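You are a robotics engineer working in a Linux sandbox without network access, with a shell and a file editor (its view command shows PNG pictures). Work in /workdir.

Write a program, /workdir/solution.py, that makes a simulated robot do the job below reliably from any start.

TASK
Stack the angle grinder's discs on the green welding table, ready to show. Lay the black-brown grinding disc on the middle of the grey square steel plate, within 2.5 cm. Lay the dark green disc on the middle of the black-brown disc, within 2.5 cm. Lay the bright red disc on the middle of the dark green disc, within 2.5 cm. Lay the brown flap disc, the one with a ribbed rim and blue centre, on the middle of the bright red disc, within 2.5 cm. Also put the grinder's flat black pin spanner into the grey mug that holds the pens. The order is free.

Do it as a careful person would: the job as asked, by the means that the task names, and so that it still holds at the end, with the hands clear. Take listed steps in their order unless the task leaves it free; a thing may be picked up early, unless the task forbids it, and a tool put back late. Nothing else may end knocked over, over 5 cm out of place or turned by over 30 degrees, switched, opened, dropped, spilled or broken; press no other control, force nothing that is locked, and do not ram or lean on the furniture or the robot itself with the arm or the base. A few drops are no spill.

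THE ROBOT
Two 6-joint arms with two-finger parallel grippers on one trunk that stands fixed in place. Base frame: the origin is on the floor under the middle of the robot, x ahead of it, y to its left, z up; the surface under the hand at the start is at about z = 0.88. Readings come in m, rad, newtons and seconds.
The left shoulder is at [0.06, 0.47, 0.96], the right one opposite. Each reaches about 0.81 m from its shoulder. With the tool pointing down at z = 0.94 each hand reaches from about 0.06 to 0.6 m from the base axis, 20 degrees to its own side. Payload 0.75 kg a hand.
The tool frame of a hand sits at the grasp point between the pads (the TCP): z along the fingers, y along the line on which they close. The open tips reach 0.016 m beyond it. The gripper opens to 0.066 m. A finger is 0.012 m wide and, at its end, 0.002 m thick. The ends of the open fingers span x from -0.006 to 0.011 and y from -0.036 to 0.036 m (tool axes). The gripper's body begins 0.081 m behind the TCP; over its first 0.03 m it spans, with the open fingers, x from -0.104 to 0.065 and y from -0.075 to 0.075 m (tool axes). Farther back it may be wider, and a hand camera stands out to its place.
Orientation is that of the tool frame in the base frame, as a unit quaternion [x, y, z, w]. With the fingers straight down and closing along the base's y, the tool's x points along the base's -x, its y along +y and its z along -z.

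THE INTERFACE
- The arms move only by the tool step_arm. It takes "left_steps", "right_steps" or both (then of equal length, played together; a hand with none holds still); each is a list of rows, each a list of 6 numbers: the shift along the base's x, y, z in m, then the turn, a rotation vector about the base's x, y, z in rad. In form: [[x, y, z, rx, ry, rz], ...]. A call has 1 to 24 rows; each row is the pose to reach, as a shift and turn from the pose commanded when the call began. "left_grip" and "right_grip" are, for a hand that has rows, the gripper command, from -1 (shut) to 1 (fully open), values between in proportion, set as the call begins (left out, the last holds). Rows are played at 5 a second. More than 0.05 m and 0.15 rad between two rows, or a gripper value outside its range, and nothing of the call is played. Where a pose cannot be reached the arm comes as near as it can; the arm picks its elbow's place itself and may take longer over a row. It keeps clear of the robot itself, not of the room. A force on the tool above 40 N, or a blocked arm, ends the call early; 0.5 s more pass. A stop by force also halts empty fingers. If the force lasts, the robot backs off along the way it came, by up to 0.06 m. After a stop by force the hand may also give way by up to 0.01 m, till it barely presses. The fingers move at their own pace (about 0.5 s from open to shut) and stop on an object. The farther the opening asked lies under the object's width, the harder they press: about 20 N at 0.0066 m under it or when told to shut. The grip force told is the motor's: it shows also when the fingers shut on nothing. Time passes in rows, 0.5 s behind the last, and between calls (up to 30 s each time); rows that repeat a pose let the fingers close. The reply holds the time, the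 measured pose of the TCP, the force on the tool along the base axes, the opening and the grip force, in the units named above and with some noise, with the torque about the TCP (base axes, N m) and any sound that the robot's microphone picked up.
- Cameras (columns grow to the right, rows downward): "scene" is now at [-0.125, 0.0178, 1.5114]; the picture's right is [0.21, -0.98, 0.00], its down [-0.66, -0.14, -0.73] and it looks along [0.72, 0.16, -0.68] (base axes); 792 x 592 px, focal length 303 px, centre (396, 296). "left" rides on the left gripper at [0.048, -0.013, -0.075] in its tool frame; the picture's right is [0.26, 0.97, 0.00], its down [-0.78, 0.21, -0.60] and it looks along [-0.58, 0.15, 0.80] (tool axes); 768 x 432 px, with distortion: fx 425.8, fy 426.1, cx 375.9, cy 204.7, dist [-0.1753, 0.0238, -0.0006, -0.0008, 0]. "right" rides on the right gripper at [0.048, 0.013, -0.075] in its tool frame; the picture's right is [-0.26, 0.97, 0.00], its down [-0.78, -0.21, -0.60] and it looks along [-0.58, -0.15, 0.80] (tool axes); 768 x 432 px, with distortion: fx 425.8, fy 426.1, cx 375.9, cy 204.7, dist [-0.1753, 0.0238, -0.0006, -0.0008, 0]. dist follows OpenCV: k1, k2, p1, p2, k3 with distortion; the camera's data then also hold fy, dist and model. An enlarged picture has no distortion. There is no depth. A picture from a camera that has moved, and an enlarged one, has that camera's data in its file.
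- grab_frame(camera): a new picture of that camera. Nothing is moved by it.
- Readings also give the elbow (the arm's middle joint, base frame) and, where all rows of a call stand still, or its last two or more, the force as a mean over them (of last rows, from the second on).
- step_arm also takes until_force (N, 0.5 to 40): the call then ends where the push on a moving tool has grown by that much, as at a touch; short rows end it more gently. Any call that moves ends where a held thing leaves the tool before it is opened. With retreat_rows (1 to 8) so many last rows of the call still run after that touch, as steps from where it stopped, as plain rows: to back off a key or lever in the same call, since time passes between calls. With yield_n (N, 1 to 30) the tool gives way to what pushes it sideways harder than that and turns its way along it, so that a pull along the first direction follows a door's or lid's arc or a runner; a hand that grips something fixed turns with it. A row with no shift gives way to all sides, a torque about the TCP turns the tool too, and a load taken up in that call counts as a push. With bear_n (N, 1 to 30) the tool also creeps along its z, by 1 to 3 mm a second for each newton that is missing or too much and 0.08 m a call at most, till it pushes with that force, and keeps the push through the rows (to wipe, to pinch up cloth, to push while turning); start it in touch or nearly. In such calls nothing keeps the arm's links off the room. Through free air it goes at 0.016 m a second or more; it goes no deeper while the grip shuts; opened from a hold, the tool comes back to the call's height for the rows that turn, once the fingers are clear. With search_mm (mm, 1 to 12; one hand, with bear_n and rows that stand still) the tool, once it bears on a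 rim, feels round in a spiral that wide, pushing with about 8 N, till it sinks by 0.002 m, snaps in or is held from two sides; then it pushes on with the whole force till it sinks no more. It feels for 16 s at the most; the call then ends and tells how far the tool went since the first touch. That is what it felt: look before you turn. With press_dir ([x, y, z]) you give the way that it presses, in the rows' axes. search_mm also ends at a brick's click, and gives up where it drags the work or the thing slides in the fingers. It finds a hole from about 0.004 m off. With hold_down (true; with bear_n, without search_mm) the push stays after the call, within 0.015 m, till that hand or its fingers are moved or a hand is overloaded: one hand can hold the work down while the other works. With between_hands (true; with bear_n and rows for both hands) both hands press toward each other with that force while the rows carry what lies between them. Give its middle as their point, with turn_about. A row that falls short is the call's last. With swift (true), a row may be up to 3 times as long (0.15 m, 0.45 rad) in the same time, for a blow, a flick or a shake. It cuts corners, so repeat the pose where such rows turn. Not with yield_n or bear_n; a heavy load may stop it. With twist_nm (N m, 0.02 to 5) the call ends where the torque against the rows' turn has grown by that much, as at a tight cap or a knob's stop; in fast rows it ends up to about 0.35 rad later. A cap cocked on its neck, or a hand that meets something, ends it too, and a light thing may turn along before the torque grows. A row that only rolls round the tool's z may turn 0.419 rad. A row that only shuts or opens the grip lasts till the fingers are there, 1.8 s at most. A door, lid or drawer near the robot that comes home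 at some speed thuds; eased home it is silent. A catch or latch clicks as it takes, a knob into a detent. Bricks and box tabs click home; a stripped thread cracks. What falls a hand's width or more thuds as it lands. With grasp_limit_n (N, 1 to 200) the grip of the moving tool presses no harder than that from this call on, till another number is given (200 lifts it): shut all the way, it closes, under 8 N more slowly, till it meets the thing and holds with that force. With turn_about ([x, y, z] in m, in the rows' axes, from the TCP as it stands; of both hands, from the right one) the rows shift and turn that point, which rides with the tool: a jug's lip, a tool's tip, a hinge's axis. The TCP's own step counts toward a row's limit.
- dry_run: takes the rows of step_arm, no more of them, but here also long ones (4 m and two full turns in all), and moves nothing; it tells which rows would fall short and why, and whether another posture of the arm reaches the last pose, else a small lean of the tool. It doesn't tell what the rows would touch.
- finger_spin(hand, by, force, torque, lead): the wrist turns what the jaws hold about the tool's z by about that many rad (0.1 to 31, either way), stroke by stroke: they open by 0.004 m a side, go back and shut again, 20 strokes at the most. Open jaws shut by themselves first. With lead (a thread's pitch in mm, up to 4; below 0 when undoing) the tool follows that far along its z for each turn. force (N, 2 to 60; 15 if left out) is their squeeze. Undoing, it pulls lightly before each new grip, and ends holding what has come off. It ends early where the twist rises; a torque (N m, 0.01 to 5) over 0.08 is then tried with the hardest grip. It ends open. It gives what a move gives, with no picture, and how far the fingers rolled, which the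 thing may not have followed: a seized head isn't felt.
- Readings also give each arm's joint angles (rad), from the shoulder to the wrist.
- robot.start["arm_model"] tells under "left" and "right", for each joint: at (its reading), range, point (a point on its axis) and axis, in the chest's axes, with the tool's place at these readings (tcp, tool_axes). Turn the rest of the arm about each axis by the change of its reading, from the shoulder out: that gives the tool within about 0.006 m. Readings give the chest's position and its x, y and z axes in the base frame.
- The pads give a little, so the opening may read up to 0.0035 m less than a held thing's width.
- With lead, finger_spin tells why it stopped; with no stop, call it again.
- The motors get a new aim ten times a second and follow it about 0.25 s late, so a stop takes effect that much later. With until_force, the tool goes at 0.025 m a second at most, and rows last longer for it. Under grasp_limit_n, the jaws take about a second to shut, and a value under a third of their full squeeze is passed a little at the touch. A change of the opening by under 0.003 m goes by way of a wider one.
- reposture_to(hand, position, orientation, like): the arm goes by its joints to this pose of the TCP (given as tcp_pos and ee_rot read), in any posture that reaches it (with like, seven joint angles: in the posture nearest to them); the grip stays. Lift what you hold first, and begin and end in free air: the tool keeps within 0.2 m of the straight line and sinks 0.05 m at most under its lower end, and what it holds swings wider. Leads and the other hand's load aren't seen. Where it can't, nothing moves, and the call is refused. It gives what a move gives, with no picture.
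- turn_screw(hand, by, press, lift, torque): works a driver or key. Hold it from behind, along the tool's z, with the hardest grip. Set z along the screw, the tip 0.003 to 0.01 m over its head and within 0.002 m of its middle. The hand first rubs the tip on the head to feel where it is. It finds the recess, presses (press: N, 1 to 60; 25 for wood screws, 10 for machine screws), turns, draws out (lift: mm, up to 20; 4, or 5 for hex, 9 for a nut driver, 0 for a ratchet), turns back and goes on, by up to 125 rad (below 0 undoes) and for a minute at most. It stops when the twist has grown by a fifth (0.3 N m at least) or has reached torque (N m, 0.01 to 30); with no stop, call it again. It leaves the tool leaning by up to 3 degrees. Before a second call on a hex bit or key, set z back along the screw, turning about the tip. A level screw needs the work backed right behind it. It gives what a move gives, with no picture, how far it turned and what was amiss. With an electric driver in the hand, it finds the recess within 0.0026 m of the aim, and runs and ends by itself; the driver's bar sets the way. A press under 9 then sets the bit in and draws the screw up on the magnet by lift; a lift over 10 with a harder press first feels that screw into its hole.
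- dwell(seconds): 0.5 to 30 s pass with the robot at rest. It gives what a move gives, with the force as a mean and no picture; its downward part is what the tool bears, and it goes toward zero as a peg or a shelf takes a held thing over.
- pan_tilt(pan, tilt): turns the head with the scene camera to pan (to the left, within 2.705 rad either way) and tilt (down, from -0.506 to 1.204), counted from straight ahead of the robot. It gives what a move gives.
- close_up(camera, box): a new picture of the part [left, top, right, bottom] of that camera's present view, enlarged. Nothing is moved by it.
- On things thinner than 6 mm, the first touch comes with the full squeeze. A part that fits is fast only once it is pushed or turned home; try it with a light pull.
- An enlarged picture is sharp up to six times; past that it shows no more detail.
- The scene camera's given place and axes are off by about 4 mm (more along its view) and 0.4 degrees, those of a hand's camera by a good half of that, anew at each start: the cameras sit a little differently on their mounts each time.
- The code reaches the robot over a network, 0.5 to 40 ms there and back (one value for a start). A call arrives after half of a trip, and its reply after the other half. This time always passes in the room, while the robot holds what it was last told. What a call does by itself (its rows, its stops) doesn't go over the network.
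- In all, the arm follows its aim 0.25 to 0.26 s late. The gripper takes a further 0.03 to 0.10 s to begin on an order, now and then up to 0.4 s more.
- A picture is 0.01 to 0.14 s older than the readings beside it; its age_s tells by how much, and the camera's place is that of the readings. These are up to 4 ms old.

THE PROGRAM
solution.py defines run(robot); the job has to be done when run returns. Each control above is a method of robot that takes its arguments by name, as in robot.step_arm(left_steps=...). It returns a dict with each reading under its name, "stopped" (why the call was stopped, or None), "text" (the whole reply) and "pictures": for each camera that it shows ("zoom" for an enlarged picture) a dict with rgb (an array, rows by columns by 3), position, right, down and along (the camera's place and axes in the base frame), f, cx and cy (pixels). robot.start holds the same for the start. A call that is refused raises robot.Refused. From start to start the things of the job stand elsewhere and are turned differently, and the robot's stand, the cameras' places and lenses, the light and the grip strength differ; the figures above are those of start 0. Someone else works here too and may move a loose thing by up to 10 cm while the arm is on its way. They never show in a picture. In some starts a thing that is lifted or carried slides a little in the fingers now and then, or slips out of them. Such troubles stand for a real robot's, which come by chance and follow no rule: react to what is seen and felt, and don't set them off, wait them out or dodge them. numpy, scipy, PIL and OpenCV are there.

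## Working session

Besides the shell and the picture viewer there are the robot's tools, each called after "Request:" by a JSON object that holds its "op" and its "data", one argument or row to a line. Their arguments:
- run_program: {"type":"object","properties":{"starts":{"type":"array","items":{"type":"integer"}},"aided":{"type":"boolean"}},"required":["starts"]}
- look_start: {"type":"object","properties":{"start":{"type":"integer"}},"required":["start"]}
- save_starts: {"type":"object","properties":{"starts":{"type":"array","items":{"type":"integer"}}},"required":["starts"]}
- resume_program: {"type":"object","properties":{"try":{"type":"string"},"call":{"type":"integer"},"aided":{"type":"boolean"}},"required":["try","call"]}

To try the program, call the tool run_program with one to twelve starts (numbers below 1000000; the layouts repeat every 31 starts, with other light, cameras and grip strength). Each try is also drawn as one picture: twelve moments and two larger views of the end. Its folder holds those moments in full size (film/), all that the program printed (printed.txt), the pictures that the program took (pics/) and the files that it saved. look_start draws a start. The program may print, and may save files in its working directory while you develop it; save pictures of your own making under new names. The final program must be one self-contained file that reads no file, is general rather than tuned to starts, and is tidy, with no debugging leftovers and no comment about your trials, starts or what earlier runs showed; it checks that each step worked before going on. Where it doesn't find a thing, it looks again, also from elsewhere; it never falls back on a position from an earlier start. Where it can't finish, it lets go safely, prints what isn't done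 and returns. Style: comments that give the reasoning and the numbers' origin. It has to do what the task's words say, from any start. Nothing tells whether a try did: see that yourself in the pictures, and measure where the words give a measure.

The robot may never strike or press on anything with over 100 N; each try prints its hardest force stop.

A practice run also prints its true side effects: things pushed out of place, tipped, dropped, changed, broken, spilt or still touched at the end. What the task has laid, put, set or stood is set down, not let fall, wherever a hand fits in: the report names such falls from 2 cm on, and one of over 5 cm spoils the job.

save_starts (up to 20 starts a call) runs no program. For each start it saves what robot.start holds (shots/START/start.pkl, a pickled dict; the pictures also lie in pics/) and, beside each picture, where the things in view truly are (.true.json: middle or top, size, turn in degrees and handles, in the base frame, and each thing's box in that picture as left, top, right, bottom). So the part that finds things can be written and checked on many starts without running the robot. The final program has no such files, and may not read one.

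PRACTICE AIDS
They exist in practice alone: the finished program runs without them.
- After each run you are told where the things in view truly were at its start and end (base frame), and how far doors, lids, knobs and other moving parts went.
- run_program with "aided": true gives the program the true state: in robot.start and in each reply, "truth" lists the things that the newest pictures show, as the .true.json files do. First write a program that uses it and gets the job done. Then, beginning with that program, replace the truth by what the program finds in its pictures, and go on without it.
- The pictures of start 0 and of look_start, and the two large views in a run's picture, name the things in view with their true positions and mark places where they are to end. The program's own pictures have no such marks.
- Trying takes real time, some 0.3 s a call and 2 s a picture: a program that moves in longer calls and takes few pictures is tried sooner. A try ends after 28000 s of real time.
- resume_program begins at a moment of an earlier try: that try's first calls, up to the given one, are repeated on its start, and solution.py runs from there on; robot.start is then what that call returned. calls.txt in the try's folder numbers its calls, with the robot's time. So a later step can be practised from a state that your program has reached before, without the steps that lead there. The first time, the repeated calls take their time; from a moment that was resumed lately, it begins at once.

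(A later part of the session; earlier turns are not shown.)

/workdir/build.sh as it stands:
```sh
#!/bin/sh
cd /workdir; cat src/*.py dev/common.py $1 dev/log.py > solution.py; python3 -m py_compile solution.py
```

```bash
cd /workdir; sed -n 1,400p src/50_job.py
```

```text
# ---------------------------------------------------------------- the job

CENTRED, ALLOWED = 0.015, 0.023     # a disc farther off than the first is laid again; the task allows 0.025
MIDDLE = np.array([0.3, 0.0, TABLE_Z])      # both hands reach here with ease
TRIES = 9                           # for each thing

# Leans of a pinching hand, and what it costs to pick with each. Leaning lengthens the reach, but
# from about 0.35 rad on too little of the 10 mm wide tips lies against a 5 mm disc, and it slips.
LEANS = {0.1: 0.0, 0.19: 0.0, 0.28: 0.5, 0.38: 9.0, 0.48: np.inf, 0.58: np.inf}
# The same for the open hands that hold the flap disc between them. Past 0.6 rad they touch its rim
# so high up that it creeps out from between them.
CRADLE_LEANS = {0.48: 0.2, 0.54: 0.0, 0.6: 0.1, 0.66: 1.2, 0.73: 3.5}

# The tool's poses in the thing's frame as it is picked and laid, and the width between the fingers.
Carry = namedtuple("Carry", "cost arm pick lay width")


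def pinches(thing, side, lean, along):
    """Tool poses in a thing's frame that all hold it alike, the finger tips level with its underside.

    A grinding disc is wider than the hand opens, so one finger goes into its bore and the other
    outside its rim. Its weight then hangs on the line between them and does not turn it.
    The spanner is pinched across its shaft, so far along from its middle.
    """
    if thing is SPANNER:
        yaws, middles = [np.pi * (side > 0)], [np.array([along, 0, 0])]
    else:
        yaws = np.radians(np.arange(0, 360, 15))
        middles = heading(yaws + side * np.pi / 2) * (thing.radius + BORE) / 2
    return [leaning(TOE, middle - 0.005 * np.cos(lean) * heading(yaw) - UP * thing.height, yaw, lean)
            for yaw, middle in zip(yaws, middles)]


def cradle(centre, yaw, lean, gap=0.0):
    """The pose in which the open finger tips stand at the flap disc's rim, level with its underside."""
    back = np.sqrt(FLAP.radius ** 2 - (MAX_OPENING / 2) ** 2) + (TOE - HEEL)[0] * np.cos(lean) + 0.002 + gap
    return leaning(TOE, centre - UP * FLAP.height - back * heading(yaw), yaw, lean)


def rim_top(place, way):
    """The height of the flap disc's top where it is pushed this way."""
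    return place.p[2] + FLAP.radius * way @ place.R[:, 2]


def pusher(place, way, axes, opening, floor):
    """The tool pose with these axes whose fingers stand on a floor and just touch the flap disc from behind."""
    points = np.vstack([np.linspace(a, b, 20) for corners in fingers(FINGER_OUTLINE, opening)
                        for a, b in zip(corners, corners[1:])]) @ axes.T
    z = floor - points[:, 2].min()
    low = points[points[:, 2] + z < max(rim_top(place, way), floor + 0.005)]
    across = np.cross(UP, way)
    aside = np.mean(low @ across)
    back = np.max(low @ way + np.sqrt(np.maximum(FLAP.radius ** 2 - (low @ across - aside) ** 2, 0)))
    return Pose(np.r_[(place.p - back * way - aside * across)[:2], z], axes)


def hanging(foot, azimuth, tilt=0.0):
    """The spanner's pose foot down, its upper face to the hand, its head tilted that way too."""
    out = heading(azimuth)
    R = turn(np.cross(out, UP) * tilt) @ np.column_stack([-UP, np.cross(out, UP), -out])
    return Pose(foot - R @ FOOT, R)


class Job:
    def __init__(self, robot):
        self.robot = robot
        self.arms = [Arm(robot, "left"), Arm(robot, "right")]
        self.table = Table(robot)
        self.tries = Counter()
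        self.spanner_in = False
        self.put_back = None        # while something is held: how to set it down safely
        self.dice = np.random.default_rng(0)

    def chance(self, thing):
        """A random cost of up to 1 from the third try on, so that a retry does not repeat what has failed."""
        return self.dice.random() * (self.tries[thing] > 2)

    # ------------------------------------------------------------ moving and looking

    def route(self, arm, begin, goal, load=()):
        """Poses that lead to the goal and keep clear of the mug, the one tall thing in reach."""
        posts = self.table.posts([MUG])
        least = min(0.005, *(clearance(pose, arm.opening, posts, load) - 0.001 for pose in (begin, goal)))
        for detour in ([0, 0, 0], [-0.05, 0, 0], [-0.1, 0, 0], [-0.15, 0, 0], [-0.05, 0, 0.08], [-0.1, 0, 0.15]):
            way = [blend(begin, goal, share).shifted(detour) for share in (0.25, 0.75) if any(detour)] + [goal]
            try:
                path = [arm.plan(begin)[-1]]
                for pose in way:
                    path += arm.plan(pose, q=path[-1])
            except Trouble:
                continue
            if all(clearance(arm.true_tool(q, arm.errors), arm.opening, posts, load) >= least for q in path):
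                return way
        raise Trouble("the %s hand has no clear way" % arm.side)

    def travel(self, arm, goal, **options):
        arm.move(*self.route(arm, arm.tool, goal), **options)

    def park(self):
        for arm in self.arms:
            if np.linalg.norm(arm.tool.p - arm.parked.p) > 0.03:
                if arm.tool.p[2] < TABLE_Z + 0.06:
                    arm.withdraw()
                self.travel(arm, arm.parked, pace=0.036, opening=MAX_OPENING)

    def viewpoint(self, arm, thing, twist=0.0):
        """The cost of the best pose that has a thing between the open fingers' tips in the picture, and that pose."""
        point = self.table.places[thing].p
        shown_at = [-0.045 if thing is SPANNER else -0.025, 0, 0.088]   # the spanner must show from end to end
        ahead, posts, options = bearing(point - arm.shoulder), self.table.posts(), []
        for lean in (0.0, 0.2, 0.38, 0.55):     # a steep view measures best, a leaning hand reaches farther
            for turned in (0.0, 0.4, -0.4, 0.8, -0.8, 1.4, -1.4):
                pose = leaning(shown_at, point, ahead + turned, lean)
                options.append((arm.cost(pose, MAX_OPENING, posts) + 2 * lean + 2 * abs(turned - twist), pose))
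        return cheapest(options)

    def sight(self, arm, thing, again=None):
        """Where the hand's camera finds a thing, for the first time or again near a pose.

        A first sight of a thing that lies as the scene camera saw it also calibrates the arm.
        """
        known, view = again or self.table.places[thing], arm.look()
        # Seen this close and flat, colours wash out, so the edges decide.
        pose, _ = locate(view, thing, known, tilt=0.02 if thing is SPANNER else 0.05, least=0)
        dbg_sight(arm, thing, view, pose, known)  # DEV
        if pose is None or apart(pose.p, known.p) > 0.03:
            raise Trouble("the %s is not where it was" % thing.name)
        agrees = np.all(abs(np.r_[pose.p - known.p, tilt_of(pose) - tilt_of(known)]) < [0.01, 0.01, 0.004, 0.08, 0.08, 1])
        if not again and (agrees or len(arm.sightings) < 3):
            seen = view.pose.inverse() * pose
            arm.calibrate(seen, known, thing is SPANNER)
            pose = arm.true_camera(arm.q, arm.errors) * seen
        return level(pose) if is_level(pose) else pose

    def inspect(self, arm, thing, twist=None):
        if twist is None:       # from another side at each try, as sheen may hide a thing from one
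            twist = 0.4 * (self.tries[thing] % 3 - 1)
        self.travel(arm, self.viewpoint(arm, thing, twist)[1], opening=MAX_OPENING)
        return self.sight(arm, thing)

    def calibrate(self, arm):
        """Shows the hand three flat things, with the wrist turned a different way for each."""
        things = sorted(self.table.seen & set(STACK), key=lambda t: apart(self.table.places[t].p, arm.shoulder))
        things = [t for t in things if self.viewpoint(arm, t)[0] < 6] * 5
        # Each new try skips the thing at which the last one failed.
        for thing, twist in list(zip(things[self.tries[arm] - 1:], (0.8, -0.4, 0.4)))[len(arm.sightings):]:
            self.inspect(arm, thing, -twist * np.sign(arm.shoulder[1]))

    def search(self, thing):
        """Looks for a thing that the survey missed: closer with the scene camera, then with each hand."""
        table = self.table
        spots = [np.array([x, y, TABLE_Z]) for y in np.linspace(-0.45, 0.45, 6) for x in (0.3, 0.48)]
        if thing in table.places:
            spots.sort(key=lambda spot: apart(spot, table.places[thing].p))
        for by_hand, spot in product((False, True), spots):
            if by_hand:
                arm = min(self.arms, key=lambda arm: apart(arm.shoulder, spot))
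                self.travel(arm, leaning([-0.09, 0, 0.23], spot, bearing(spot - arm.shoulder), 0.1))
                view = arm.look()
                self.park()
            else:
                view = table.close_up(spot, np.array([0.24, 0.17]), thing.height + 0.02)
            pose, mark = locate(view, thing, Pose(spot + UP * thing.height), (0.2, 0.12), 0.015, 0.1)
            dbg("  search", thing.name, by_hand, spot, view.q, pose and pose.p)  # DEV
            if table.plausible(thing, pose, mark):
                return table.update({**{other: table.places[other] for other in table.seen}, thing: level(pose)})
        self.tries[thing] += TRIES // 2
        raise Trouble("the %s is nowhere to be seen" % thing.name)

    def place_of(self, thing):
        if thing not in self.table.seen | self.table.covered:
            self.search(thing)
        return self.table.places[thing]

    # ------------------------------------------------------------ carrying with one hand

    def plan_carry(self, thing, place, goal, arms, along=0.0):
        """The easiest way for one of these arms to take a thing from a place to a goal."""
        best = Carry(np.inf, None, None, None, None)
        width = 0.022 if thing is SPANNER else thing.radius - BORE

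        def easiest(arm, end, poses):
            beside = self.table.beside(thing, end.p)
            costs = [arm.cost(end * pose, width + 0.016, beside) + 0.7 * self.chance(thing) for pose in poses]
            return min(costs), poses[np.argmin(costs)]

        for arm, side in product(arms, (-1, 1)):
            picks, lays = ({lean: easiest(arm, end, pinches(thing, side, lean, along)) for lean in LEANS}
                           for end in (place, goal))
            # If the hand leans more to lay, the thing lands edge first and turns flat between the fingers.
            for first, last in product(LEANS, LEANS):
                cost = picks[first][0] + LEANS[first] + lays[last][0] + (6 + 30 * (last - first)) * (last - first)
                if 0 <= last - first < 0.35 and cost < best.cost:
                    best = Carry(cost, arm, picks[first][1], lays[last][1], width)
        return best

    def pick(self, arm, thing, pinch, width):
        """Pinches a thing and leaves the hand down; gives the thing's pose, and a list for the way back."""
        place = self.inspect(arm, thing)
        self.travel(arm, (place * pinch).shifted(UP * 0.045), opening=width + 0.016)
        arm.move((place * pinch).shifted(UP * 0.02), pace=0.01, within=0.002)
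        closer = self.sight(arm, thing, place)
        if apart(closer.p, place.p) > 0.012:
            raise Trouble("the %s has moved" % thing.name)
        grasp = closer * pinch
        arm.move(grasp.shifted(UP * (thing.height + 0.004)), pace=0.005, within=0.0015)
        # Off the table nothing may be there to stop the fingers, so they don't feel for it.
        height = arm.lower(grasp, 0.004 if on_table(thing, closer.p) else 0.0)
        dbg("  touch", thing.name, "lean %.2f" % np.linalg.norm(split(grasp)[4:]), round(height * 1e3, 1))  # DEV
        if height > max(thing.height - 0.001, 0.0045):
            raise Trouble("a finger came down on top of the " + thing.name)
        trail = [arm.tool]
        self.put_back = lambda: self.retrace(arm, trail)
        self.table.handled.append(thing)
        arm.grip(0)
        self.check_hold(arm, thing, width)
        return closer, trail

    def check_hold(self, arm, thing, width):
        dbg("  hold", thing.name, arm.opening, arm.force)  # DEV
        if abs(arm.opening - width) > 0.005:
            raise Trouble("the %s is not between the fingers" % thing.name)

    def release(self, arm, goal, beyond):
        """Sets a pinched thing down and lets it go."""
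        arm.lower(goal, beyond)
        self.put_back = None
        arm.grip(arm.opening + 0.011)       # half the bore: the inner finger stays clear of its far side
        arm.withdraw()

    def retrace(self, arm, trail):
        """Takes a thing back the way it came, if it is still held."""
        arm.grip(0)
        if arm.opening < 0.01:
            return arm.withdraw()
        arm.move(*trail[:0:-1], trail[0].shifted(UP * 0.01), pace=0.02)
        self.release(arm, trail[0], 0.006)

    def carry(self, thing, goal, plan):
        if plan.arm is None:
            raise Trouble("no hand can take the %s there" % thing.name)
        arm = plan.arm
        dbg(" carry", thing.name, arm.side, "cost %.1f" % plan.cost, goal.p, "leans %.2f %.2f" % (np.linalg.norm(split(plan.pick)[4:]), np.linalg.norm(split(plan.lay)[4:])), "reach %.3f" % np.linalg.norm((goal * plan.lay)(WRIST) - arm.shoulder))  # DEV
        place, trail = self.pick(arm, thing, plan.pick, plan.width)
        # Carried low, a thing that slips has not far to fall.
        clear = self.table.highest(thing, np.linspace(place.p, goal.p, 20)) + thing.height + 0.015
        lifted = arm.tool.shifted(UP * max(clear - place.p[2], 0.015))
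        arm.move(lifted, pace=0.008, free=False)
        trail.append(lifted)
        self.check_hold(arm, thing, plan.width)
        dip = thing.radius * (np.linalg.norm(split(plan.lay)[4:]) - np.linalg.norm(split(plan.pick)[4:]))
        above = (goal * plan.lay).shifted(UP * (clear + dip - goal.p[2]))
        way = self.route(arm, lifted, above, [np.r_[plan.pick.inverse().p, thing.radius]])
        arm.move(*way, pace=0.025, within=0.003)
        trail += way
        self.check_hold(arm, thing, plan.width)
        self.release(arm, goal * plan.lay, goal.p[2] - TABLE_Z)

    def move_disc(self, disc, goal):
        """Carries a grinding disc to its goal, or to where the other hand takes over, if that is easier."""
        place = self.table.places[disc]
        direct = self.plan_carry(disc, place, goal, self.arms)
        options = [(direct.cost, goal, direct)]
        giver, taker = sorted(self.arms, key=lambda arm: -apart(arm.shoulder, goal.p))
        spots = self.table.free_spots(disc, MIDDLE) if direct.cost > 4 else []
        for spot in spots[:12] + spots[12:72:5]:
            first = self.plan_carry(disc, place, Pose(spot), [giver])
            second = self.plan_carry(disc, Pose(spot), goal, [taker])
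            options.append((first.cost + second.cost + 2, Pose(spot), first))
        self.carry(disc, *cheapest(options)[1:])

    # ------------------------------------------------------------ the flap disc, with both hands

    def cradles(self, stance, gap=0.0):
        """Both hands' poses for a stance: the disc's place, the left hand's yaw and each hand's lean."""
        return {arm: cradle(stance[:3], stance[3] + np.pi * i, stance[4 + i], gap) for i, arm in enumerate(self.arms)}

    def plan_stance(self, centre):
        """The cost of the easiest stance with the flap disc at a place, and that stance."""
        posts, options = self.table.beside(FLAP, centre), []

        def cost(arm, yaw, lean):
            close, wide = cradle(centre, yaw, lean), cradle(centre, yaw, lean, 0.012)
            # Where friction shows as more than 25 N, the hands cannot press firmly.
            return (max(arm.cost(close, MAX_OPENING, posts), arm.cost(wide, MAX_OPENING, posts))
                    + max(arm.friction(close) - 25, 0) ** 2 / 3 + CRADLE_LEANS[lean])

        for yaw in np.radians(np.arange(-140, -39, 5)):
            left, right = ({lean: cost(arm, yaw + np.pi * i, lean) for lean in CRADLE_LEANS}
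                           for i, arm in enumerate(self.arms))
            # Leans that add up to 1.07 rad keep the hands' brackets apart.
            options += [(left[a] + right[b], np.r_[centre, yaw, a, b]) for a, b in product(left, right) if a + b > 1.07]
        return cheapest(options)

    def reach_rim(self, arm, yaw, lean):
        """Sets the open fingers on the table just short of the flap disc; gives its place as this hand finds it."""
        place = self.table.places[FLAP]
        self.travel(arm, cradle(place.p + UP * 0.045, yaw, lean, 0.04), opening=MAX_OPENING)
        centre = self.sight(arm, FLAP).p
        if apart(centre, place.p) > 0.02:
            raise Trouble("the flap disc has moved")
        ready = cradle(centre, yaw, lean, 0.008)
        arm.move(ready.shifted(UP * 0.04), ready.shifted(UP * 0.012), pace=0.012, within=0.002)
        height = arm.lower(ready, 0.006) if on_table(FLAP, place.p) else 0.001
        dbg("  touch flap", arm.side, "lean %.2f" % lean, round(height * 1e3, 1))  # DEV
        if height > 0.007:
            raise Trouble("a finger came down on something beside the flap disc")
        return centre + UP * height

    def carry_flap(self, goal):
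        """Lifts the flap disc between both hands: no finger fits its hole, and no hand spans it."""
        (cost, first), (cost_there, last) = self.plan_stance(self.table.places[FLAP].p), self.plan_stance(goal.p)
        dbg(" flap", round(cost, 1), first, round(cost_there, 1), last)  # DEV
        if cost + cost_there == np.inf:
            raise Trouble("the two hands cannot both reach the flap disc")
        found = {arm: self.reach_rim(arm, first[3] + np.pi * i, first[4 + i]) for i, arm in enumerate(self.arms)}
        first[:3] = np.mean(list(found.values()), axis=0)
        hold = Squeeze(self, {arm: centre - first[:3] for arm, centre in found.items()}, first)
        self.put_back = lambda: hold.set_down(0.05)
        self.table.handled.append(FLAP)
        hold.take(last[3] - first[3])
        clear = self.table.highest(FLAP, np.linspace(first[:3], last[:3], 20)) + FLAP.height + 0.012
        hold.go(np.r_[first[:2], max(clear, hold.stance[2]), hold.stance[3:]], 0.012)
        hold.go(np.r_[last[:2], clear, last[3:]], 0.04)
        hold.go(np.r_[last[:2], last[2] + 0.004, last[3:]], 0.005)
        self.put_back = None
        hold.set_down(goal.p[2] - TABLE_Z + 0.005)

    def plan_push(self, spot, floor):
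        """The cost, arm, opening and first pose of the easiest push of the flap disc to a spot.

        Open fingers keep it on course, but both touch it only if the hand leans along the way.
        """
        place = self.table.places[FLAP]
        shift, posts = (spot - place.p) * [1, 1, 0], self.table.posts(without=[FLAP])
        posts, way, options = posts[posts[:, 2] > floor + 0.002], np.linspace(-0.01 * unit(shift), shift, 6), []
        for arm, lean in product(self.arms, (0.15, 0.35, 0.55)):
            for yaw, opening in ((bearing(shift), MAX_OPENING), (bearing(-shift), MAX_OPENING),
                                 (bearing(place.p - arm.shoulder), 0.0)):
                pose = pusher(place, unit(shift), leaning(TOE, place.p, yaw, lean).R, opening, floor)
                cost = max(arm.cost(pose.shifted(by), opening, posts) for by in way)
                options.append((cost + 40 * np.linalg.norm(shift) * (opening == 0), arm, opening, pose))
        return cheapest(options)

    def push_flap(self, spot, floor):
        """Slides the flap disc to a spot, the finger tips at the height of the floor that it lies on."""
        cost, arm, opening, pose = self.plan_push(spot, floor)
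        dbg(" push", arm.side, "cost %.1f" % cost, opening, spot, split(pose))  # DEV
        if cost == np.inf:
            raise Trouble("no hand gets behind the flap disc")
        place = self.table.places[FLAP]
        shift, found = (spot - place.p) * [1, 1, 0], self.inspect(arm, FLAP)
        pose = pose.shifted((found.p - place.p) * [1, 1, 0])
        ready = pose.shifted(-0.01 * unit(shift))
        self.travel(arm, ready.shifted(UP * 0.055), opening=opening, within=0.003)
        arm.move(ready.shifted(UP * 0.006), pace=0.01, within=0.002)
        if arm.lower(ready, -0.0015) > 0.007:       # from the 5 mm sheet they still meet the rim
            raise Trouble("a finger came down on something beside the flap disc")
        arm.move(pose.shifted(shift), pace=0.008, free=False)
        arm.move(arm.tool.shifted(-0.012 * unit(shift)), pace=0.005, free=False)

    def better_spot(self, cost_here):
        """Where to push the flap disc so that both hands reach it more easily, or None."""
        centre, room = self.table.places[FLAP].p, self.table.room(FLAP)
        best = (cost_here - 1.0, None)
        for spot in self.table.free_spots(FLAP, (centre + MIDDLE) / 2)[:120]:
            way = room(np.linspace(centre, spot, 20))
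            # Where it starts close to something, it must not come closer.
            if apart(spot, centre) < 0.01 or np.any(way < np.minimum(np.maximum.accumulate(way) - 0.004, FLAP.radius)):
                continue
            cost = 0.3 * self.plan_push(spot, TABLE_Z)[0] + 4 * apart(spot, centre) + self.chance(FLAP)
            if cost < best[0]:
                best = cheapest([best, (cost + self.plan_stance(spot)[0], spot)])
        return best[1]

    def move_flap(self, goal):
        """Takes the next step toward the flap disc lying at a goal. One that leans is first pushed down."""
        place = self.table.places[FLAP]
        overlap = 2 * FLAP.radius - apart(place.p, self.table.places[PLATE].p)
        if overlap > 0 and not is_level(place):
            # From the table the fingers would shove the stack along, so they push from just over its top.
            downhill, floor = unit(place.R[:, 2] * [1, 1, 0]), self.table.highest(FLAP, [place.p]) + 0.003
            spot = place.p + (overlap + 0.015) * downhill
            if rim_top(place, downhill) > floor + 0.005 and self.plan_push(spot, floor)[0] < 15:
                return self.push_flap(spot, floor)
        if is_level(place) and not on_table(FLAP, place.p):
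            if apart(place.p, goal.p) < FLAP.radius + 0.01:
                return self.push_flap(goal.p, goal.p[2] - FLAP.height)
            return self.carry_flap(goal)
        cost = self.plan_stance(place.p)[0] if is_level(place) else np.inf
        spot = self.better_spot(cost) if cost > 3 else None
        if spot is None:
            return self.carry_flap(goal)
        self.push_flap(spot, TABLE_Z)

    # ------------------------------------------------------------ the stack

    def wrong_disc(self):
```

```bash
cd /workdir; sed -n 401,780p src/50_job.py; cat dev/common.py dev/log.py dev/exp_stress.py
```

```text
        """The lowest disc that does not lie on the middle of what belongs under it."""
        places, present = self.table.places, self.table.seen | self.table.covered
        for under, disc in zip(STACK, STACK[1:]):
            limit = CENTRED if self.tries[disc] < TRIES - 3 else ALLOWED
            if under not in self.table.covered or disc not in present or apart(places[disc].p, places[under].p) > limit:
                return disc
        return None

    def lying_on(self, thing):
        """The uppermost disc that lies on a thing, wholly or in part."""
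        for other in self.table.handled[::-1]:
            if other is thing:
                break
            posts = self.table.posts([thing])
            gaps = np.linalg.norm(posts[:, :2] - self.table.places[other].p[:2], axis=1) - posts[:, 3]
            if other in STACK and gaps.min() < other.radius - 0.004:
                return self.lying_on(other) or other
        return None

    def set_aside(self, disc):
        spots = self.table.free_spots(disc, MIDDLE)
        if not spots:
            raise Trouble("there is no room to set the %s aside" % disc.name)
        self.bring(disc, Pose(spots[0]))

    def bring(self, disc, goal):
        if disc is FLAP:
            self.move_flap(goal)
        else:
            self.move_disc(disc, goal)

    def stack(self, disc):
        """Takes the next step toward a disc lying on the middle of the one before it."""
        under = STACK[STACK.index(disc) - 1]
        goal = Pose(self.place_of(under).p + UP * disc.height)
        in_the_way = self.lying_on(disc) or self.lying_on(under)
        if in_the_way not in (None, disc):
            self.set_aside(in_the_way)
        else:
            self.bring(disc, goal)

    # ------------------------------------------------------------ the spanner

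    def look_into_mug(self, arm):
        """The view from above the mug and its pose; the hand is rolled over, its camera on top."""
        known = self.place_of(MUG)
        azimuth = bearing(known.p - arm.shoulder) + 0.2     # straight ahead the wrist cannot roll that far
        eye = known.p + UP * 0.19 - 0.015 * heading(azimuth)
        self.travel(arm, leaning(arm.mount.p, eye, azimuth + np.pi, -0.9), opening=MAX_OPENING)
        view = arm.look()
        mug, _ = locate(view, MUG, known, tilt=0.001, least=0)
        dbg_sight(arm, MUG, view, mug, known)  # DEV
        if mug is None or apart(mug.p, known.p) > 0.025:
            raise Trouble("the mug is not where it was")
        self.spanner_in = rim_hidden(view, mug) > 0.008     # a third of the shaft's width
        dbg("  rim hidden", rim_hidden(view, mug))  # DEV
        return view, mug

    def choose_slot(self, arm, mug, caps):
        """The azimuth and the offset from the mug's middle that keep the spanner farthest from pens and wall."""
        ahead, options = bearing(mug.p - arm.shoulder), []
        caps = np.vstack([caps, [1, 1, 0]])
        for turned in np.radians([9, -9, 14, -14, 20, -20, 28, -28]):
            out, across = heading(ahead + turned), heading(ahead + turned + np.pi / 2)
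            for near in np.arange(0.008, 0.028, 0.001):
                for aside in np.arange(-0.014, 0.0141, 0.001):
                    behind, beside = caps @ out + near, abs(caps @ across - aside)
                    shaft = np.hypot(behind - 0.0015, np.maximum(beside - 0.011, 0)).min()
                    # Head and fingers are wider, but by the pens' tops they lean away from them.
                    head = np.hypot(np.maximum(behind + 0.004, 0), np.maximum(beside - 0.026, 0)).min()
                    wall = MUG_INSIDE - np.hypot(near + 0.0015, abs(aside) + 0.011)
                    # To brush the wall does no harm, to brush a pen tips it.
                    options.append((min(shaft, head, wall + 0.002) - 0.003 * abs(turned),
                                    ahead + turned, aside * across - near * out))
        dbg("  slot", np.degrees(ahead), max(options, key=lambda option: option[0]), len(caps))  # DEV
        return max(options, key=lambda option: option[0])[1:]

    def spanner_in_hand(self, arm, pinch):
        """The spanner's pose in the tool frame, measured against the table: it may slide, or turn about the tips."""
        self.check_hold(arm, SPANNER, HEAD)
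        view, tips = arm.look(), Pose(pinch(TOE))
        view.pose = tips.inverse() * pinch * arm.mount
        outline = SPANNER.core[0]
        edges = outline[outline[:, 0] > -0.058] - np.r_[tips.p, np.zeros(6)]    # the head's end shines
        fits = [fit_edges(view, edges, Pose(np.zeros(3), turn([0, sag, 0])), [0.005, 0.001, 4e-4, 0.02, 0.15, 0.03],
                          [0.007, 0.004, 0.002, 0.001]) for sag in (0, -0.12, 0.25, 0.4, 0.6)]
        # Turned edge-on to the camera, the outline fits any straight edge, so the lesser turn is preferred.
        pose, share = max(fits, key=lambda fit: fit[1] - 0.3 * np.linalg.norm(turn_vector(fit[0].R)))
        dbg("  in hand", [round(f[1], 2) for f in fits], (pose.p * 1e3).round(1), np.degrees(turn_vector(pose.R)).round(1))  # DEV
        if share < 0.7:
            raise Trouble("the spanner hangs askew")
        return pinch.inverse() * tips * pose * tips.inverse()

    def put_spanner(self):
        """Pinches the spanner's head with the hand leaning 45 degrees; half a roll then hangs it foot down."""
        arm = min(self.arms, key=lambda arm: apart(arm.shoulder, self.place_of(MUG).p))
        view, mug = self.look_into_mug(arm)
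        if self.spanner_in and SPANNER not in self.table.seen:
            return
        self.spanner_in = False
        azimuth, slot = self.choose_slot(arm, mug, pen_caps(view, mug))
        if SPANNER not in self.table.seen:
            self.park()
        # The tips take the head 4 mm from its lower edge, which leaves it 12 mm to slide.
        pinch = leaning(TOE, np.array([-0.047, 0, -SPANNER.height]), 0, np.pi / 4)
        if self.head_cost(arm, self.place_of(SPANNER), pinch) > 5:
            return self.turn_spanner(arm, pinch)
        _, trail = self.pick(arm, SPANNER, pinch, HEAD)
        # The foot swings out sideways on the way, so first lift it above the stack.
        trail.append(arm.tool.shifted(UP * 0.05))
        held = pinch.inverse()

        def tool_for(foot, tilt=0.0):
            return hanging(foot, azimuth, tilt) * held.inverse()

        rolled = tool_for(mug.p - 0.16 * heading(azimuth))
        arm.move(trail[-1], pace=0.012, free=False)
        arm.move(rolled)
        trail.append(rolled)
        held = self.spanner_in_hand(arm, pinch)
        again = self.table.zoom_on(MUG, self.table.places[MUG], 0.001)
        if again is None or apart(self.table.scene.at_height(again, TABLE_Z + MUG.height).p,
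                                  self.table.places[MUG].p) > 0.006:
            raise Trouble("the mug has moved")
        # Over the pens, then just over the rim, the mug is measured past the spanner.
        arm.move(tool_for(mug.p - 0.09 * heading(azimuth) + UP * (PENS_ABOVE + 0.018)))
        trail.append(arm.tool)
        for height in (PENS_ABOVE + 0.018, 0.016):
            arm.move(tool_for(mug.p + slot + UP * height), pace=0.012, within=0.0015)
            trail.append(arm.tool)
            mug = self.rim_past_spanner(arm, held, mug)
        arm.move(tool_for(mug.p + slot + UP * 0.012), pace=0.004, within=0.0012)
        # The head tilts out as the foot goes down, so that it comes to lean on the rim and not on a pen.
        tilt = np.clip((MUG_INSIDE - 0.0055 + slot @ heading(azimuth)) / MUG_DEPTH, 0.07, 0.2)
        for depth, share in ((0.012, 0), (0.045, 0.6), (0.07, 1), (MUG_DEPTH, 1)):
            goal = tool_for(mug.p + slot - UP * depth, tilt * share)
            arm.move(goal, pace=0.007)
            dbg("  in", depth, ((arm.tool.p - goal.p) * 1e3).round(1), arm.force)  # DEV
            if depth < 0.07 and arm.tool.p[2] - goal.p[2] > 0.007:
                raise Trouble("the spanner caught on the mug")
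        self.put_back = None
        arm.grip(arm.opening + 0.012)
        arm.move(arm.tool.shifted(-0.05 * arm.tool.R[:, 2]), pace=0.01)
        self.look_into_mug(arm)

    def rim_past_spanner(self, arm, held, mug):
        """Checks that the spanner is still held; gives the mug's pose from the rim that shows past it."""
        self.check_hold(arm, SPANNER, HEAD)
        view = arm.look()
        spanner = arm.tool * held
        view.hide(spanner([[x, y * half, z] for x, half in ((-0.059, 0.021), (-0.04, 0.021), (0.06, 0.012))
                           for y in (-1, 1) for z in (0, -0.004)]))
        pose, share = fit_edges(view, np.vstack(MUG.core + MUG.edges), mug, [0.01, 0.01, 0.002, 1e-3, 1e-3, 1e-3],
                                [0.007, 0.004, 0.002, 0.001])
        dbg("  rim", round(share, 2), ((pose.p - mug.p) * 1e3).round(1))  # DEV
        if share < 0.3:
            raise Trouble("the mug is not under the spanner")
        return pose

    def head_cost(self, arm, place, pinch):
        posts = self.table.posts(without=[SPANNER])
        return arm.cost(place * pinch, 0.056, posts[posts[:, 2] > place.p[2] - 0.001])

    def spanner_spots(self, y):
        """Free spots near this y to which the spanner gets without passing over the stack."""
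        place = self.table.places[SPANNER]
        return [spot for spot in self.table.free_spots(SPANNER, [MIDDLE[0] + 0.05, y])
                if self.table.highest(SPANNER, np.linspace(place.p, spot, 12)[4:]) == TABLE_Z]

    def turn_spanner(self, arm, pinch):
        """Lays the spanner on a free spot with its head to the arm.

        It is held at its centre of weight, or, where the mug is in the way of that, dragged by its foot.
        """
        self.park()
        place, spots = self.table.places[SPANNER], self.spanner_spots(0.4 * arm.shoulder[1])
        goals = [Pose(spot, turn(UP * (bearing(spot - arm.shoulder) + turned)))
                 for spot, turned in product(spots[:100:5], (0, 0.8, -0.8))]
        for along in (-0.005, 0.045) if goals else ():
            plans = [self.plan_carry(SPANNER, place, goal, self.arms, along) for goal in goals]
            cost, goal, plan = cheapest((3 * self.head_cost(arm, goal, pinch) + plan.cost, goal, plan)
                                        for goal, plan in zip(goals, plans))
            dbg(" turn", along, cost)  # DEV
            if cost < 12:
                return self.carry(SPANNER, goal, plan)
        self.fetch_spanner()

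    def fetch_spanner(self):
        """Rakes the spanner into the open with the finger tips, from where no hand can pinch it."""
        table, opening = self.table, 0.014
        # It may lie on the 5 mm sheet under the mug, so it is taken to be half of that up.
        place = table.scene.at_height(table.places[SPANNER], top_of([SPANNER]) + 0.0025)
        shifts = [(spot - place.p) * [1, 1, 0] for spot in self.spanner_spots(place.p[1])]
        # Of the mug only its body counts: the leaning fingers pass under the handle.
        posts = np.vstack([table.posts(STACK), [*table.places[MUG].p + UP * PENS_ABOVE, MUG.radius + 0.003]])
        options = [(np.inf, None, None, None)]
        for arm, shift, x, behind, lean, turned in product(self.arms, shifts[:1], np.linspace(-0.05, 0.05, 5),
                                                           (0, 0.021, 0.03), (0.4, 0.6, 0.88), (-0.5, 0, 0.5)):
            tips, yaw = place([x, 0, 0]) - behind * unit(shift), bearing(place.p - arm.shoulder) + turned
            first, last = leaning(TOE, tips, yaw, lean), leaning(TOE, tips + shift, yaw, 0.4)
            on_top = tee(0.008)(*place.inverse()(tips)[:2])     # there the tips mostly slide off
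            cost = arm.cost(first, opening, posts) + arm.cost(last, opening, posts) + 8 * on_top + 30 * abs(x)
            # With the wrist's bend under 0.2 rad, the joints next to it would have to whirl round.
            if cost < np.inf and abs(arm.solve(first, arm.q)[0][4]) > 0.2:
                options.append((cost, arm, first, last))
        cost, arm, first, last = cheapest(options)
        dbg(" fetch", cost, arm and (arm.side, split(first), place.inverse()(first(TOE)), shifts[0]))  # DEV
        if cost == np.inf:
            raise Trouble("no hand gets to the spanner")
        above = first.shifted(UP * 0.012)
        self.travel(arm, above.shifted(-0.07 * first.R[:, 2]), opening=opening)
        arm.move(above, pace=0.012, within=0.002)
        # Aimed 3 mm under the table, the tips follow it down off the sheet, pressing with 12 N at most.
        sunk = UP * (TABLE_Z - 0.003 - place.p[2])
        arm.move(first.shifted(sunk), last.shifted(sunk), pace=0.008, free=False)
        arm.move(last.shifted(0.008 * unit(first.p - last.p)), free=False)

    # ------------------------------------------------------------ the whole

    def next_step(self):
        """Looks at the table with the hands away and does one thing that is left; tells if there was one."""
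        self.table.survey([thing for thing in THINGS if not (thing is SPANNER and self.spanner_in)])
        uncalibrated = [arm for arm in self.arms if len(arm.sightings) < 3 and self.tries[arm] < 3]
        for arm in uncalibrated:
            self.tries[arm] += 1
            self.calibrate(arm)
            self.park()
        if uncalibrated:
            return True
        for thing in STACK[::-1]:       # from the top, as what is found may turn out to hide the rest
            if self.tries[thing] < TRIES:
                self.place_of(thing)
        for thing in (self.wrong_disc(), None if self.spanner_in else SPANNER):
            if thing and self.tries[thing] < TRIES:
                self.tries[thing] += 1
                dbg("STEP", thing.name, self.tries[thing])  # DEV
                self.put_spanner() if thing is SPANNER else self.stack(thing)
                return True
        return False

    def clear_hands(self):
        """Sets down what is held, lets go and takes both hands away."""
        put_back, self.put_back = self.put_back, None
        if put_back:
            put_back()
        for arm in self.arms:
            if arm.opening < 0.052 and arm.tool.p[2] < TABLE_Z + 0.06:
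                arm.grip(arm.opening + 0.011)
        self.park()

    def report(self):
        disc = self.wrong_disc()
        for missing in STACK[STACK.index(disc):] if disc else []:
            print("Not done: the %s is not in its place in the stack." % missing.name)
        if not self.spanner_in:
            print("Not done: the pin spanner was not seen in the mug.")
        if self.spanner_in and not disc:
            print("Done: the four discs are stacked on the plate and the pin spanner stands in the mug.")


class Squeeze:
    """The flap disc held between both hands' open fingers.

    The arms are soft: for each millimetre that the hands aim into the rim, they press with about 1.5 N.
    """

    LIGHT, FIRM = 0.003, 0.006

    def __init__(self, job, offsets, stance):
        self.job, self.stance = job, stance
        self.offsets = offsets      # how each hand finds the disc off the stance's place
        self.bias = {arm: np.zeros(3) for arm in offsets}   # makes up for how the press bends the arm
        self.depth = 0.0            # how far into the rim the hands aim
        self.seat = 0.0             # how far into it they get

    def step(self, stance, rows):
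        """Moves to a stance; gives how far each hand is off its place."""
        self.stance = stance
        move_together({arm: pose.shifted(self.offsets[arm] + self.bias[arm])
                       for arm, pose in self.job.cradles(stance, -self.depth).items()}, rows)
        misses = {arm: arm.tool(HEEL) - pose(HEEL) - self.offsets[arm] for arm, pose in self.job.cradles(stance).items()}
        left, right = misses.values()
        self.seat = (left - right) @ heading(stance[3]) / 2
        dbg("   sq", stance[:4].round(3), "depth %.1f seat %.1f" % (self.depth * 1e3, self.seat * 1e3), *[(m * 1e3).round(1) for m in misses.values()], *["%.3f:%.0f" % (np.linalg.norm(a.tool(WRIST) - a.shoulder), np.linalg.norm(a.force)) for a in misses])  # DEV
        return misses

    def press(self, stance):
        """The firmest press with which, friction added, the force readings stay 4 N short of the 40 N stop."""
        friction = max(arm.friction(pose) for arm, pose in self.job.cradles(stance).items())
        return np.clip((35 - friction) / 1700, 0.004, self.FIRM)

    def steady(self, misses):
        """Shifts the aims so that the disc keeps level and on course."""
        common = np.mean(list(misses.values()), axis=0)
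        for arm, miss in misses.items():
            self.bias[arm] = self.bias[arm] - 0.6 * np.r_[common[:2], miss[2]]

    def close_in(self, stance):
        """Seats all four fingers on the rim. They touch it 6 mm up its 11, so none may hover."""
        self.depth = -0.001
        for _ in range(10):
            off = {arm: miss[2] for arm, miss in self.step(stance, 3).items() if abs(miss[2]) > 0.0013}
            if not off and self.depth > 0:
                if abs(self.seat) > 0.003:
                    raise Trouble("the flap disc is not between the hands")
                return
            self.depth = -0.001 if off else 0.0045
            for arm, height in off.items():
                self.bias[arm] = self.bias[arm] - UP * (0.8 * height + 0.0005)
        raise Trouble("the fingers do not get down beside the flap disc")

    def take(self, toward):
        """Lifts the disc a little.

        The fingers slide on some stretches of its uneven rim, about 5 degrees long. So the hold is
        tried with a light press first, and moved on round the rim if the disc stays behind.
        """
        first = self.stance
        for turned, press in ((0, self.LIGHT), (7, self.LIGHT), (-4, self.LIGHT), (3, 0.0045), (9, self.FIRM)):
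            down = first + [0, 0, 0, np.copysign(1, toward) * np.radians(turned), 0, 0]
            up = down + [0, 0, 0.012, 0, 0, 0]
            if turned:
                self.depth = -0.007
                for stance in (self.stance, up, down):
                    self.step(stance, 3)
            self.close_in(down)
            seated, bias = self.seat, dict(self.bias)
            self.depth = seated + min(press, self.press(up))
            self.step(down, 2)
            for stage in np.linspace(down, up, 4)[1:]:
                self.steady(self.step(stage, 2))
            self.depth = seated + self.press(up)
            self.step(up, 2)
            if self.seat - seated < 0.0015:
                return
            self.bias = bias
        raise Trouble("the fingers slide off the flap disc")

    def go(self, stance, stride):
        """Carries the disc in strides; after each it is checked for, and the press restored."""
        change = stance - self.stance
        count = int(max(np.linalg.norm(change[:3]) / stride, abs(change[3:]).max() / 0.12)) + 1
        for stage in np.linspace(self.stance, stance, count + 1)[1:]:
            seated = self.seat
            self.depth = seated + self.press(stage)
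            self.steady(self.step(stage, 2 + int(stride / 0.012)))
            if self.seat - seated > 0.0025 or self.seat > 0.005:
                raise Trouble("the flap disc has slipped from the hands")
        dbg_heights(self)  # DEV

    def set_down(self, at_most):
        """Lowers the disc till it bears, then eases the press and draws the hands away."""
        before = None
        for _ in range(int(at_most / 0.003) + 1):
            if self.depth - self.seat < 0.002:      # nothing is held
                break
            behind = np.array([miss[2] for miss in self.step(self.stance - [0, 0, 0.003, 0, 0, 0], 2).values()])
            if behind.max() > 0.009 or (before is not None and behind.min() > 0.003 and min(behind - before) > 0.0018):
                break
            before = behind
        rest = {arm: arm.tool.shifted(UP * 0.001) for arm in self.bias}
        move_together(rest, 3)
        for back, up in ((0.012, 0.003), (0.03, 0.05)):
            move_together({arm: pose.shifted(UP * up - back * unit(pose.R[:, 2] * [1, 1, 0]))
                           for arm, pose in rest.items()}, 4)


def run(robot):
    job = Job(robot)
    for rounds_left in range(6 * TRIES, 0, -1):
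        try:
            job.clear_hands()
            if rounds_left < 3 or not job.next_step():      # the last rounds only clear the hands
                break
        except (Trouble, robot.Refused) as trouble:
            0 and print("Looking again:", trouble)
            dbg("TROUBLE", trouble)  # DEV
    job.report()

def dbg(*a):
    print(f'[{REC.n}]',*a,file=open('dbg.txt','a'))
TN={PLATE:'square steel plate',BLACK:'worn grinding disc',GREEN:'green grinding disc',RED:'red grinding disc',FLAP:'flap disc',SPANNER:'pin spanner',MUG:'pen mug'}
def dbg_places(T):
    dbg('  places',*[t.name[:4]+('' if t in T.seen else '*' if t in T.covered else '?')+'(%d,%d,%d)'%tuple((T.places[t].p-UP*TABLE_Z)*1e3+.5) for t in THINGS if t in T.places])
def dbg_sight(arm,t,v,p,known):
    dbg('  see',arm.side,t.name,v.q,*([] if p is None else [((p.p-known.p)*1e3).round(1),np.degrees(p.R[:2,2]).round(1)]))
def dbg_heights(self):
    """How far up the rim each finger touches, as its hand's camera sees it."""
    heights = []
    for arm in self.bias:
        view = arm.look()
        guess = arm.tool * self.job.cradles(self.stance)[arm].inverse() * Pose(self.stance[:3])
        pose, share = fit_edges(view, np.vstack(FLAP.core + FLAP.edges), guess, [0.01] * 3 + [0.05, 0.05, 1e-3],
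                                [0.005, 0.003, 0.002, 0.001])
        heights += [round(share, 2), ((pose.inverse() * arm.tool)(np.vstack(fingers([HEEL], MAX_OPENING)))[:, 2] * 1e3 + 11).round(1)]
    dbg("   heels", *heights)  # DEV


# ---- dev only
import pickle, traceback, time, glob, os
np.set_printoptions(suppress=True, precision=4, linewidth=170, legacy='1.25')
class Rec:
    def __init__(s, robot):
        s._r=robot; s.start=robot.start; s.Refused=robot.Refused; s.old={}
        if globals().get('REPLAY'):
            d='/workdir/runs/'+REPLAY[0]; L=pickle.load(open(d+'/log.pkl','rb')); s.start=L[0][2]
            for p in s.start['pictures'].values(): p['rgb']=np.zeros((4,4,3))
            fs=[f for f in sorted(glob.glob(d+'/pics/*.png'),key=lambda f:int(os.path.basename(f).split('_')[0])) if not os.path.basename(f).startswith('000')]
            for name,k,r in L[1:]:
                if name.startswith('mark') or k['n']>REPLAY[1]: continue
                if name in('grab_frame','close_up'): list(r['pictures'].values())[0]['rgb']=cv2.imread(fs.pop(0))[...,::-1]
                s.old[k['n']]=(name,k,r)
        s.log=[('start',{},s.strip(s.start))]; s.truth={}; s.upd(s.start); s.n=0; s.last=s.start
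    def strip(s,r):
        r=dict(r); r['pictures']={c:{k:v for k,v in p.items() if k!='rgb'} for c,p in r.get('pictures',{}).items()}; return r
    def upd(s,r):
        for t in r.get('truth') or []: s.truth[t['name']]=t
    def mark(s,tag,**k): s.log.append(('mark:'+tag,dict(k,n=s.n),{}))
    def __getattr__(s,name):
        f=getattr(s._r,name)
        def g(**k):
            if s.n+1 in s.old:
                nm,k0,r=s.old[s.n+1]; assert nm==name,(s.n+1,nm,name)
                for key in k:
                    if key.endswith('steps') and abs(np.array(k[key][-1])-k0[key][-1]).max()>2e-4: dbg('REPLAY differs',np.array(k[key][-1])-k0[key][-1])
            else: r=f(**k)
            s.n+=1; s.log.append((name,dict(k,n=s.n),s.strip(r))); s.upd(r)
            if 'time_s' in r: s.last=r
            return r
        return g
_run=run
def run(robot):
    global REC
    REC=Rec(robot)
    try: _run(REC)
    except Exception: print('CRASH', traceback.format_exc())
    finally: pickle.dump(REC.log,open('log.pkl','wb'))
RNG=None; DONE=set()
def once(key,p):
    global RNG
    if RNG is None: RNG=np.random.default_rng(int(abs(REC.start['left_tcp_pos'][0])*1e4+abs(REC.start['pictures']['scene']['f'])*1e3))
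    if key in DONE: return False
    DONE.add(key); return RNG.random()<p
def fake_move(T,t):
    if t is MUG: new=T.places[t].p+heading(RNG.random()*6.3)*RNG.uniform(.01,.1)
    else:
        sp=[s for s in T.free_spots(t,T.places[t].p) if .015<apart(s,T.places[t].p)<.1]
        if not sp: return
        new=sp[RNG.integers(len(sp))]
    dbg('FAKE move',t.name,((new-T.places[t].p)*1e3).round()); T.places[t]=Pose(new,T.places[t].R)
_stack=Job.stack
def stack(self,disc):
    if disc is BLACK and once('plate',.5): fake_move(self.table,PLATE)
    elif once(('mv',disc),.2): fake_move(self.table,disc)
    _stack(self,disc)
Job.stack=stack
_ps=Job.put_spanner
def ps(self):
    if once('mug',.3): fake_move(self.table,MUG)
    elif once('mvsp',.3): fake_move(self.table,SPANNER)
    _ps(self)
Job.put_spanner=ps
_move=Arm.move
def move(self,*goals,**k):
    disc=k.get('pace')==0.025 and once(('drop',len([d for d in DONE if d[0]=='drop'])%4),.4) if k.get('pace')==0.025 else False
    sp=abs(self.opening-.039)<.0012 and not k and once(('sp',int(self.tool.p[2]>1.0)),.4)
    if disc or sp:
        f=RNG.uniform(.2,1); d=apart(self.tool.p,goals[-1].p)
        if disc: f=1-min(d,RNG.uniform(.02,.13))/d
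        path=self.plan(goals[-1],.02); path=path[:max(1,int(len(path)*f))]
        play({self:self.commands(path,self.q)}); dbg('FAKE drop',round(f,2),self.tool.p); self.grip(self.opening+.008); self.grip(0); raise Trouble('fake drop')
    _move(self,*goals,**k)
Arm.move=move
_go=Squeeze.go
def go(self,stance,stride):
    if stride==0.04 and once('flap',.5):
        d=apart(self.stance,stance); f=1-min(d,RNG.uniform(.02,.12))/d
        _go(self,self.stance+f*(stance-self.stance),stride); self.depth=-.003; self.step(self.stance,2); dbg('FAKE flap drop',self.stance[:3]); raise Trouble('fake drop')
    _go(self,stance,stride)
Squeeze.go=go
```

```bash
cd /workdir; ./build.sh dev/exp_stress.py; ls runs | tail -5
```

```text
043_start96
044_start104
044_start134
044_start93
044_start96
```

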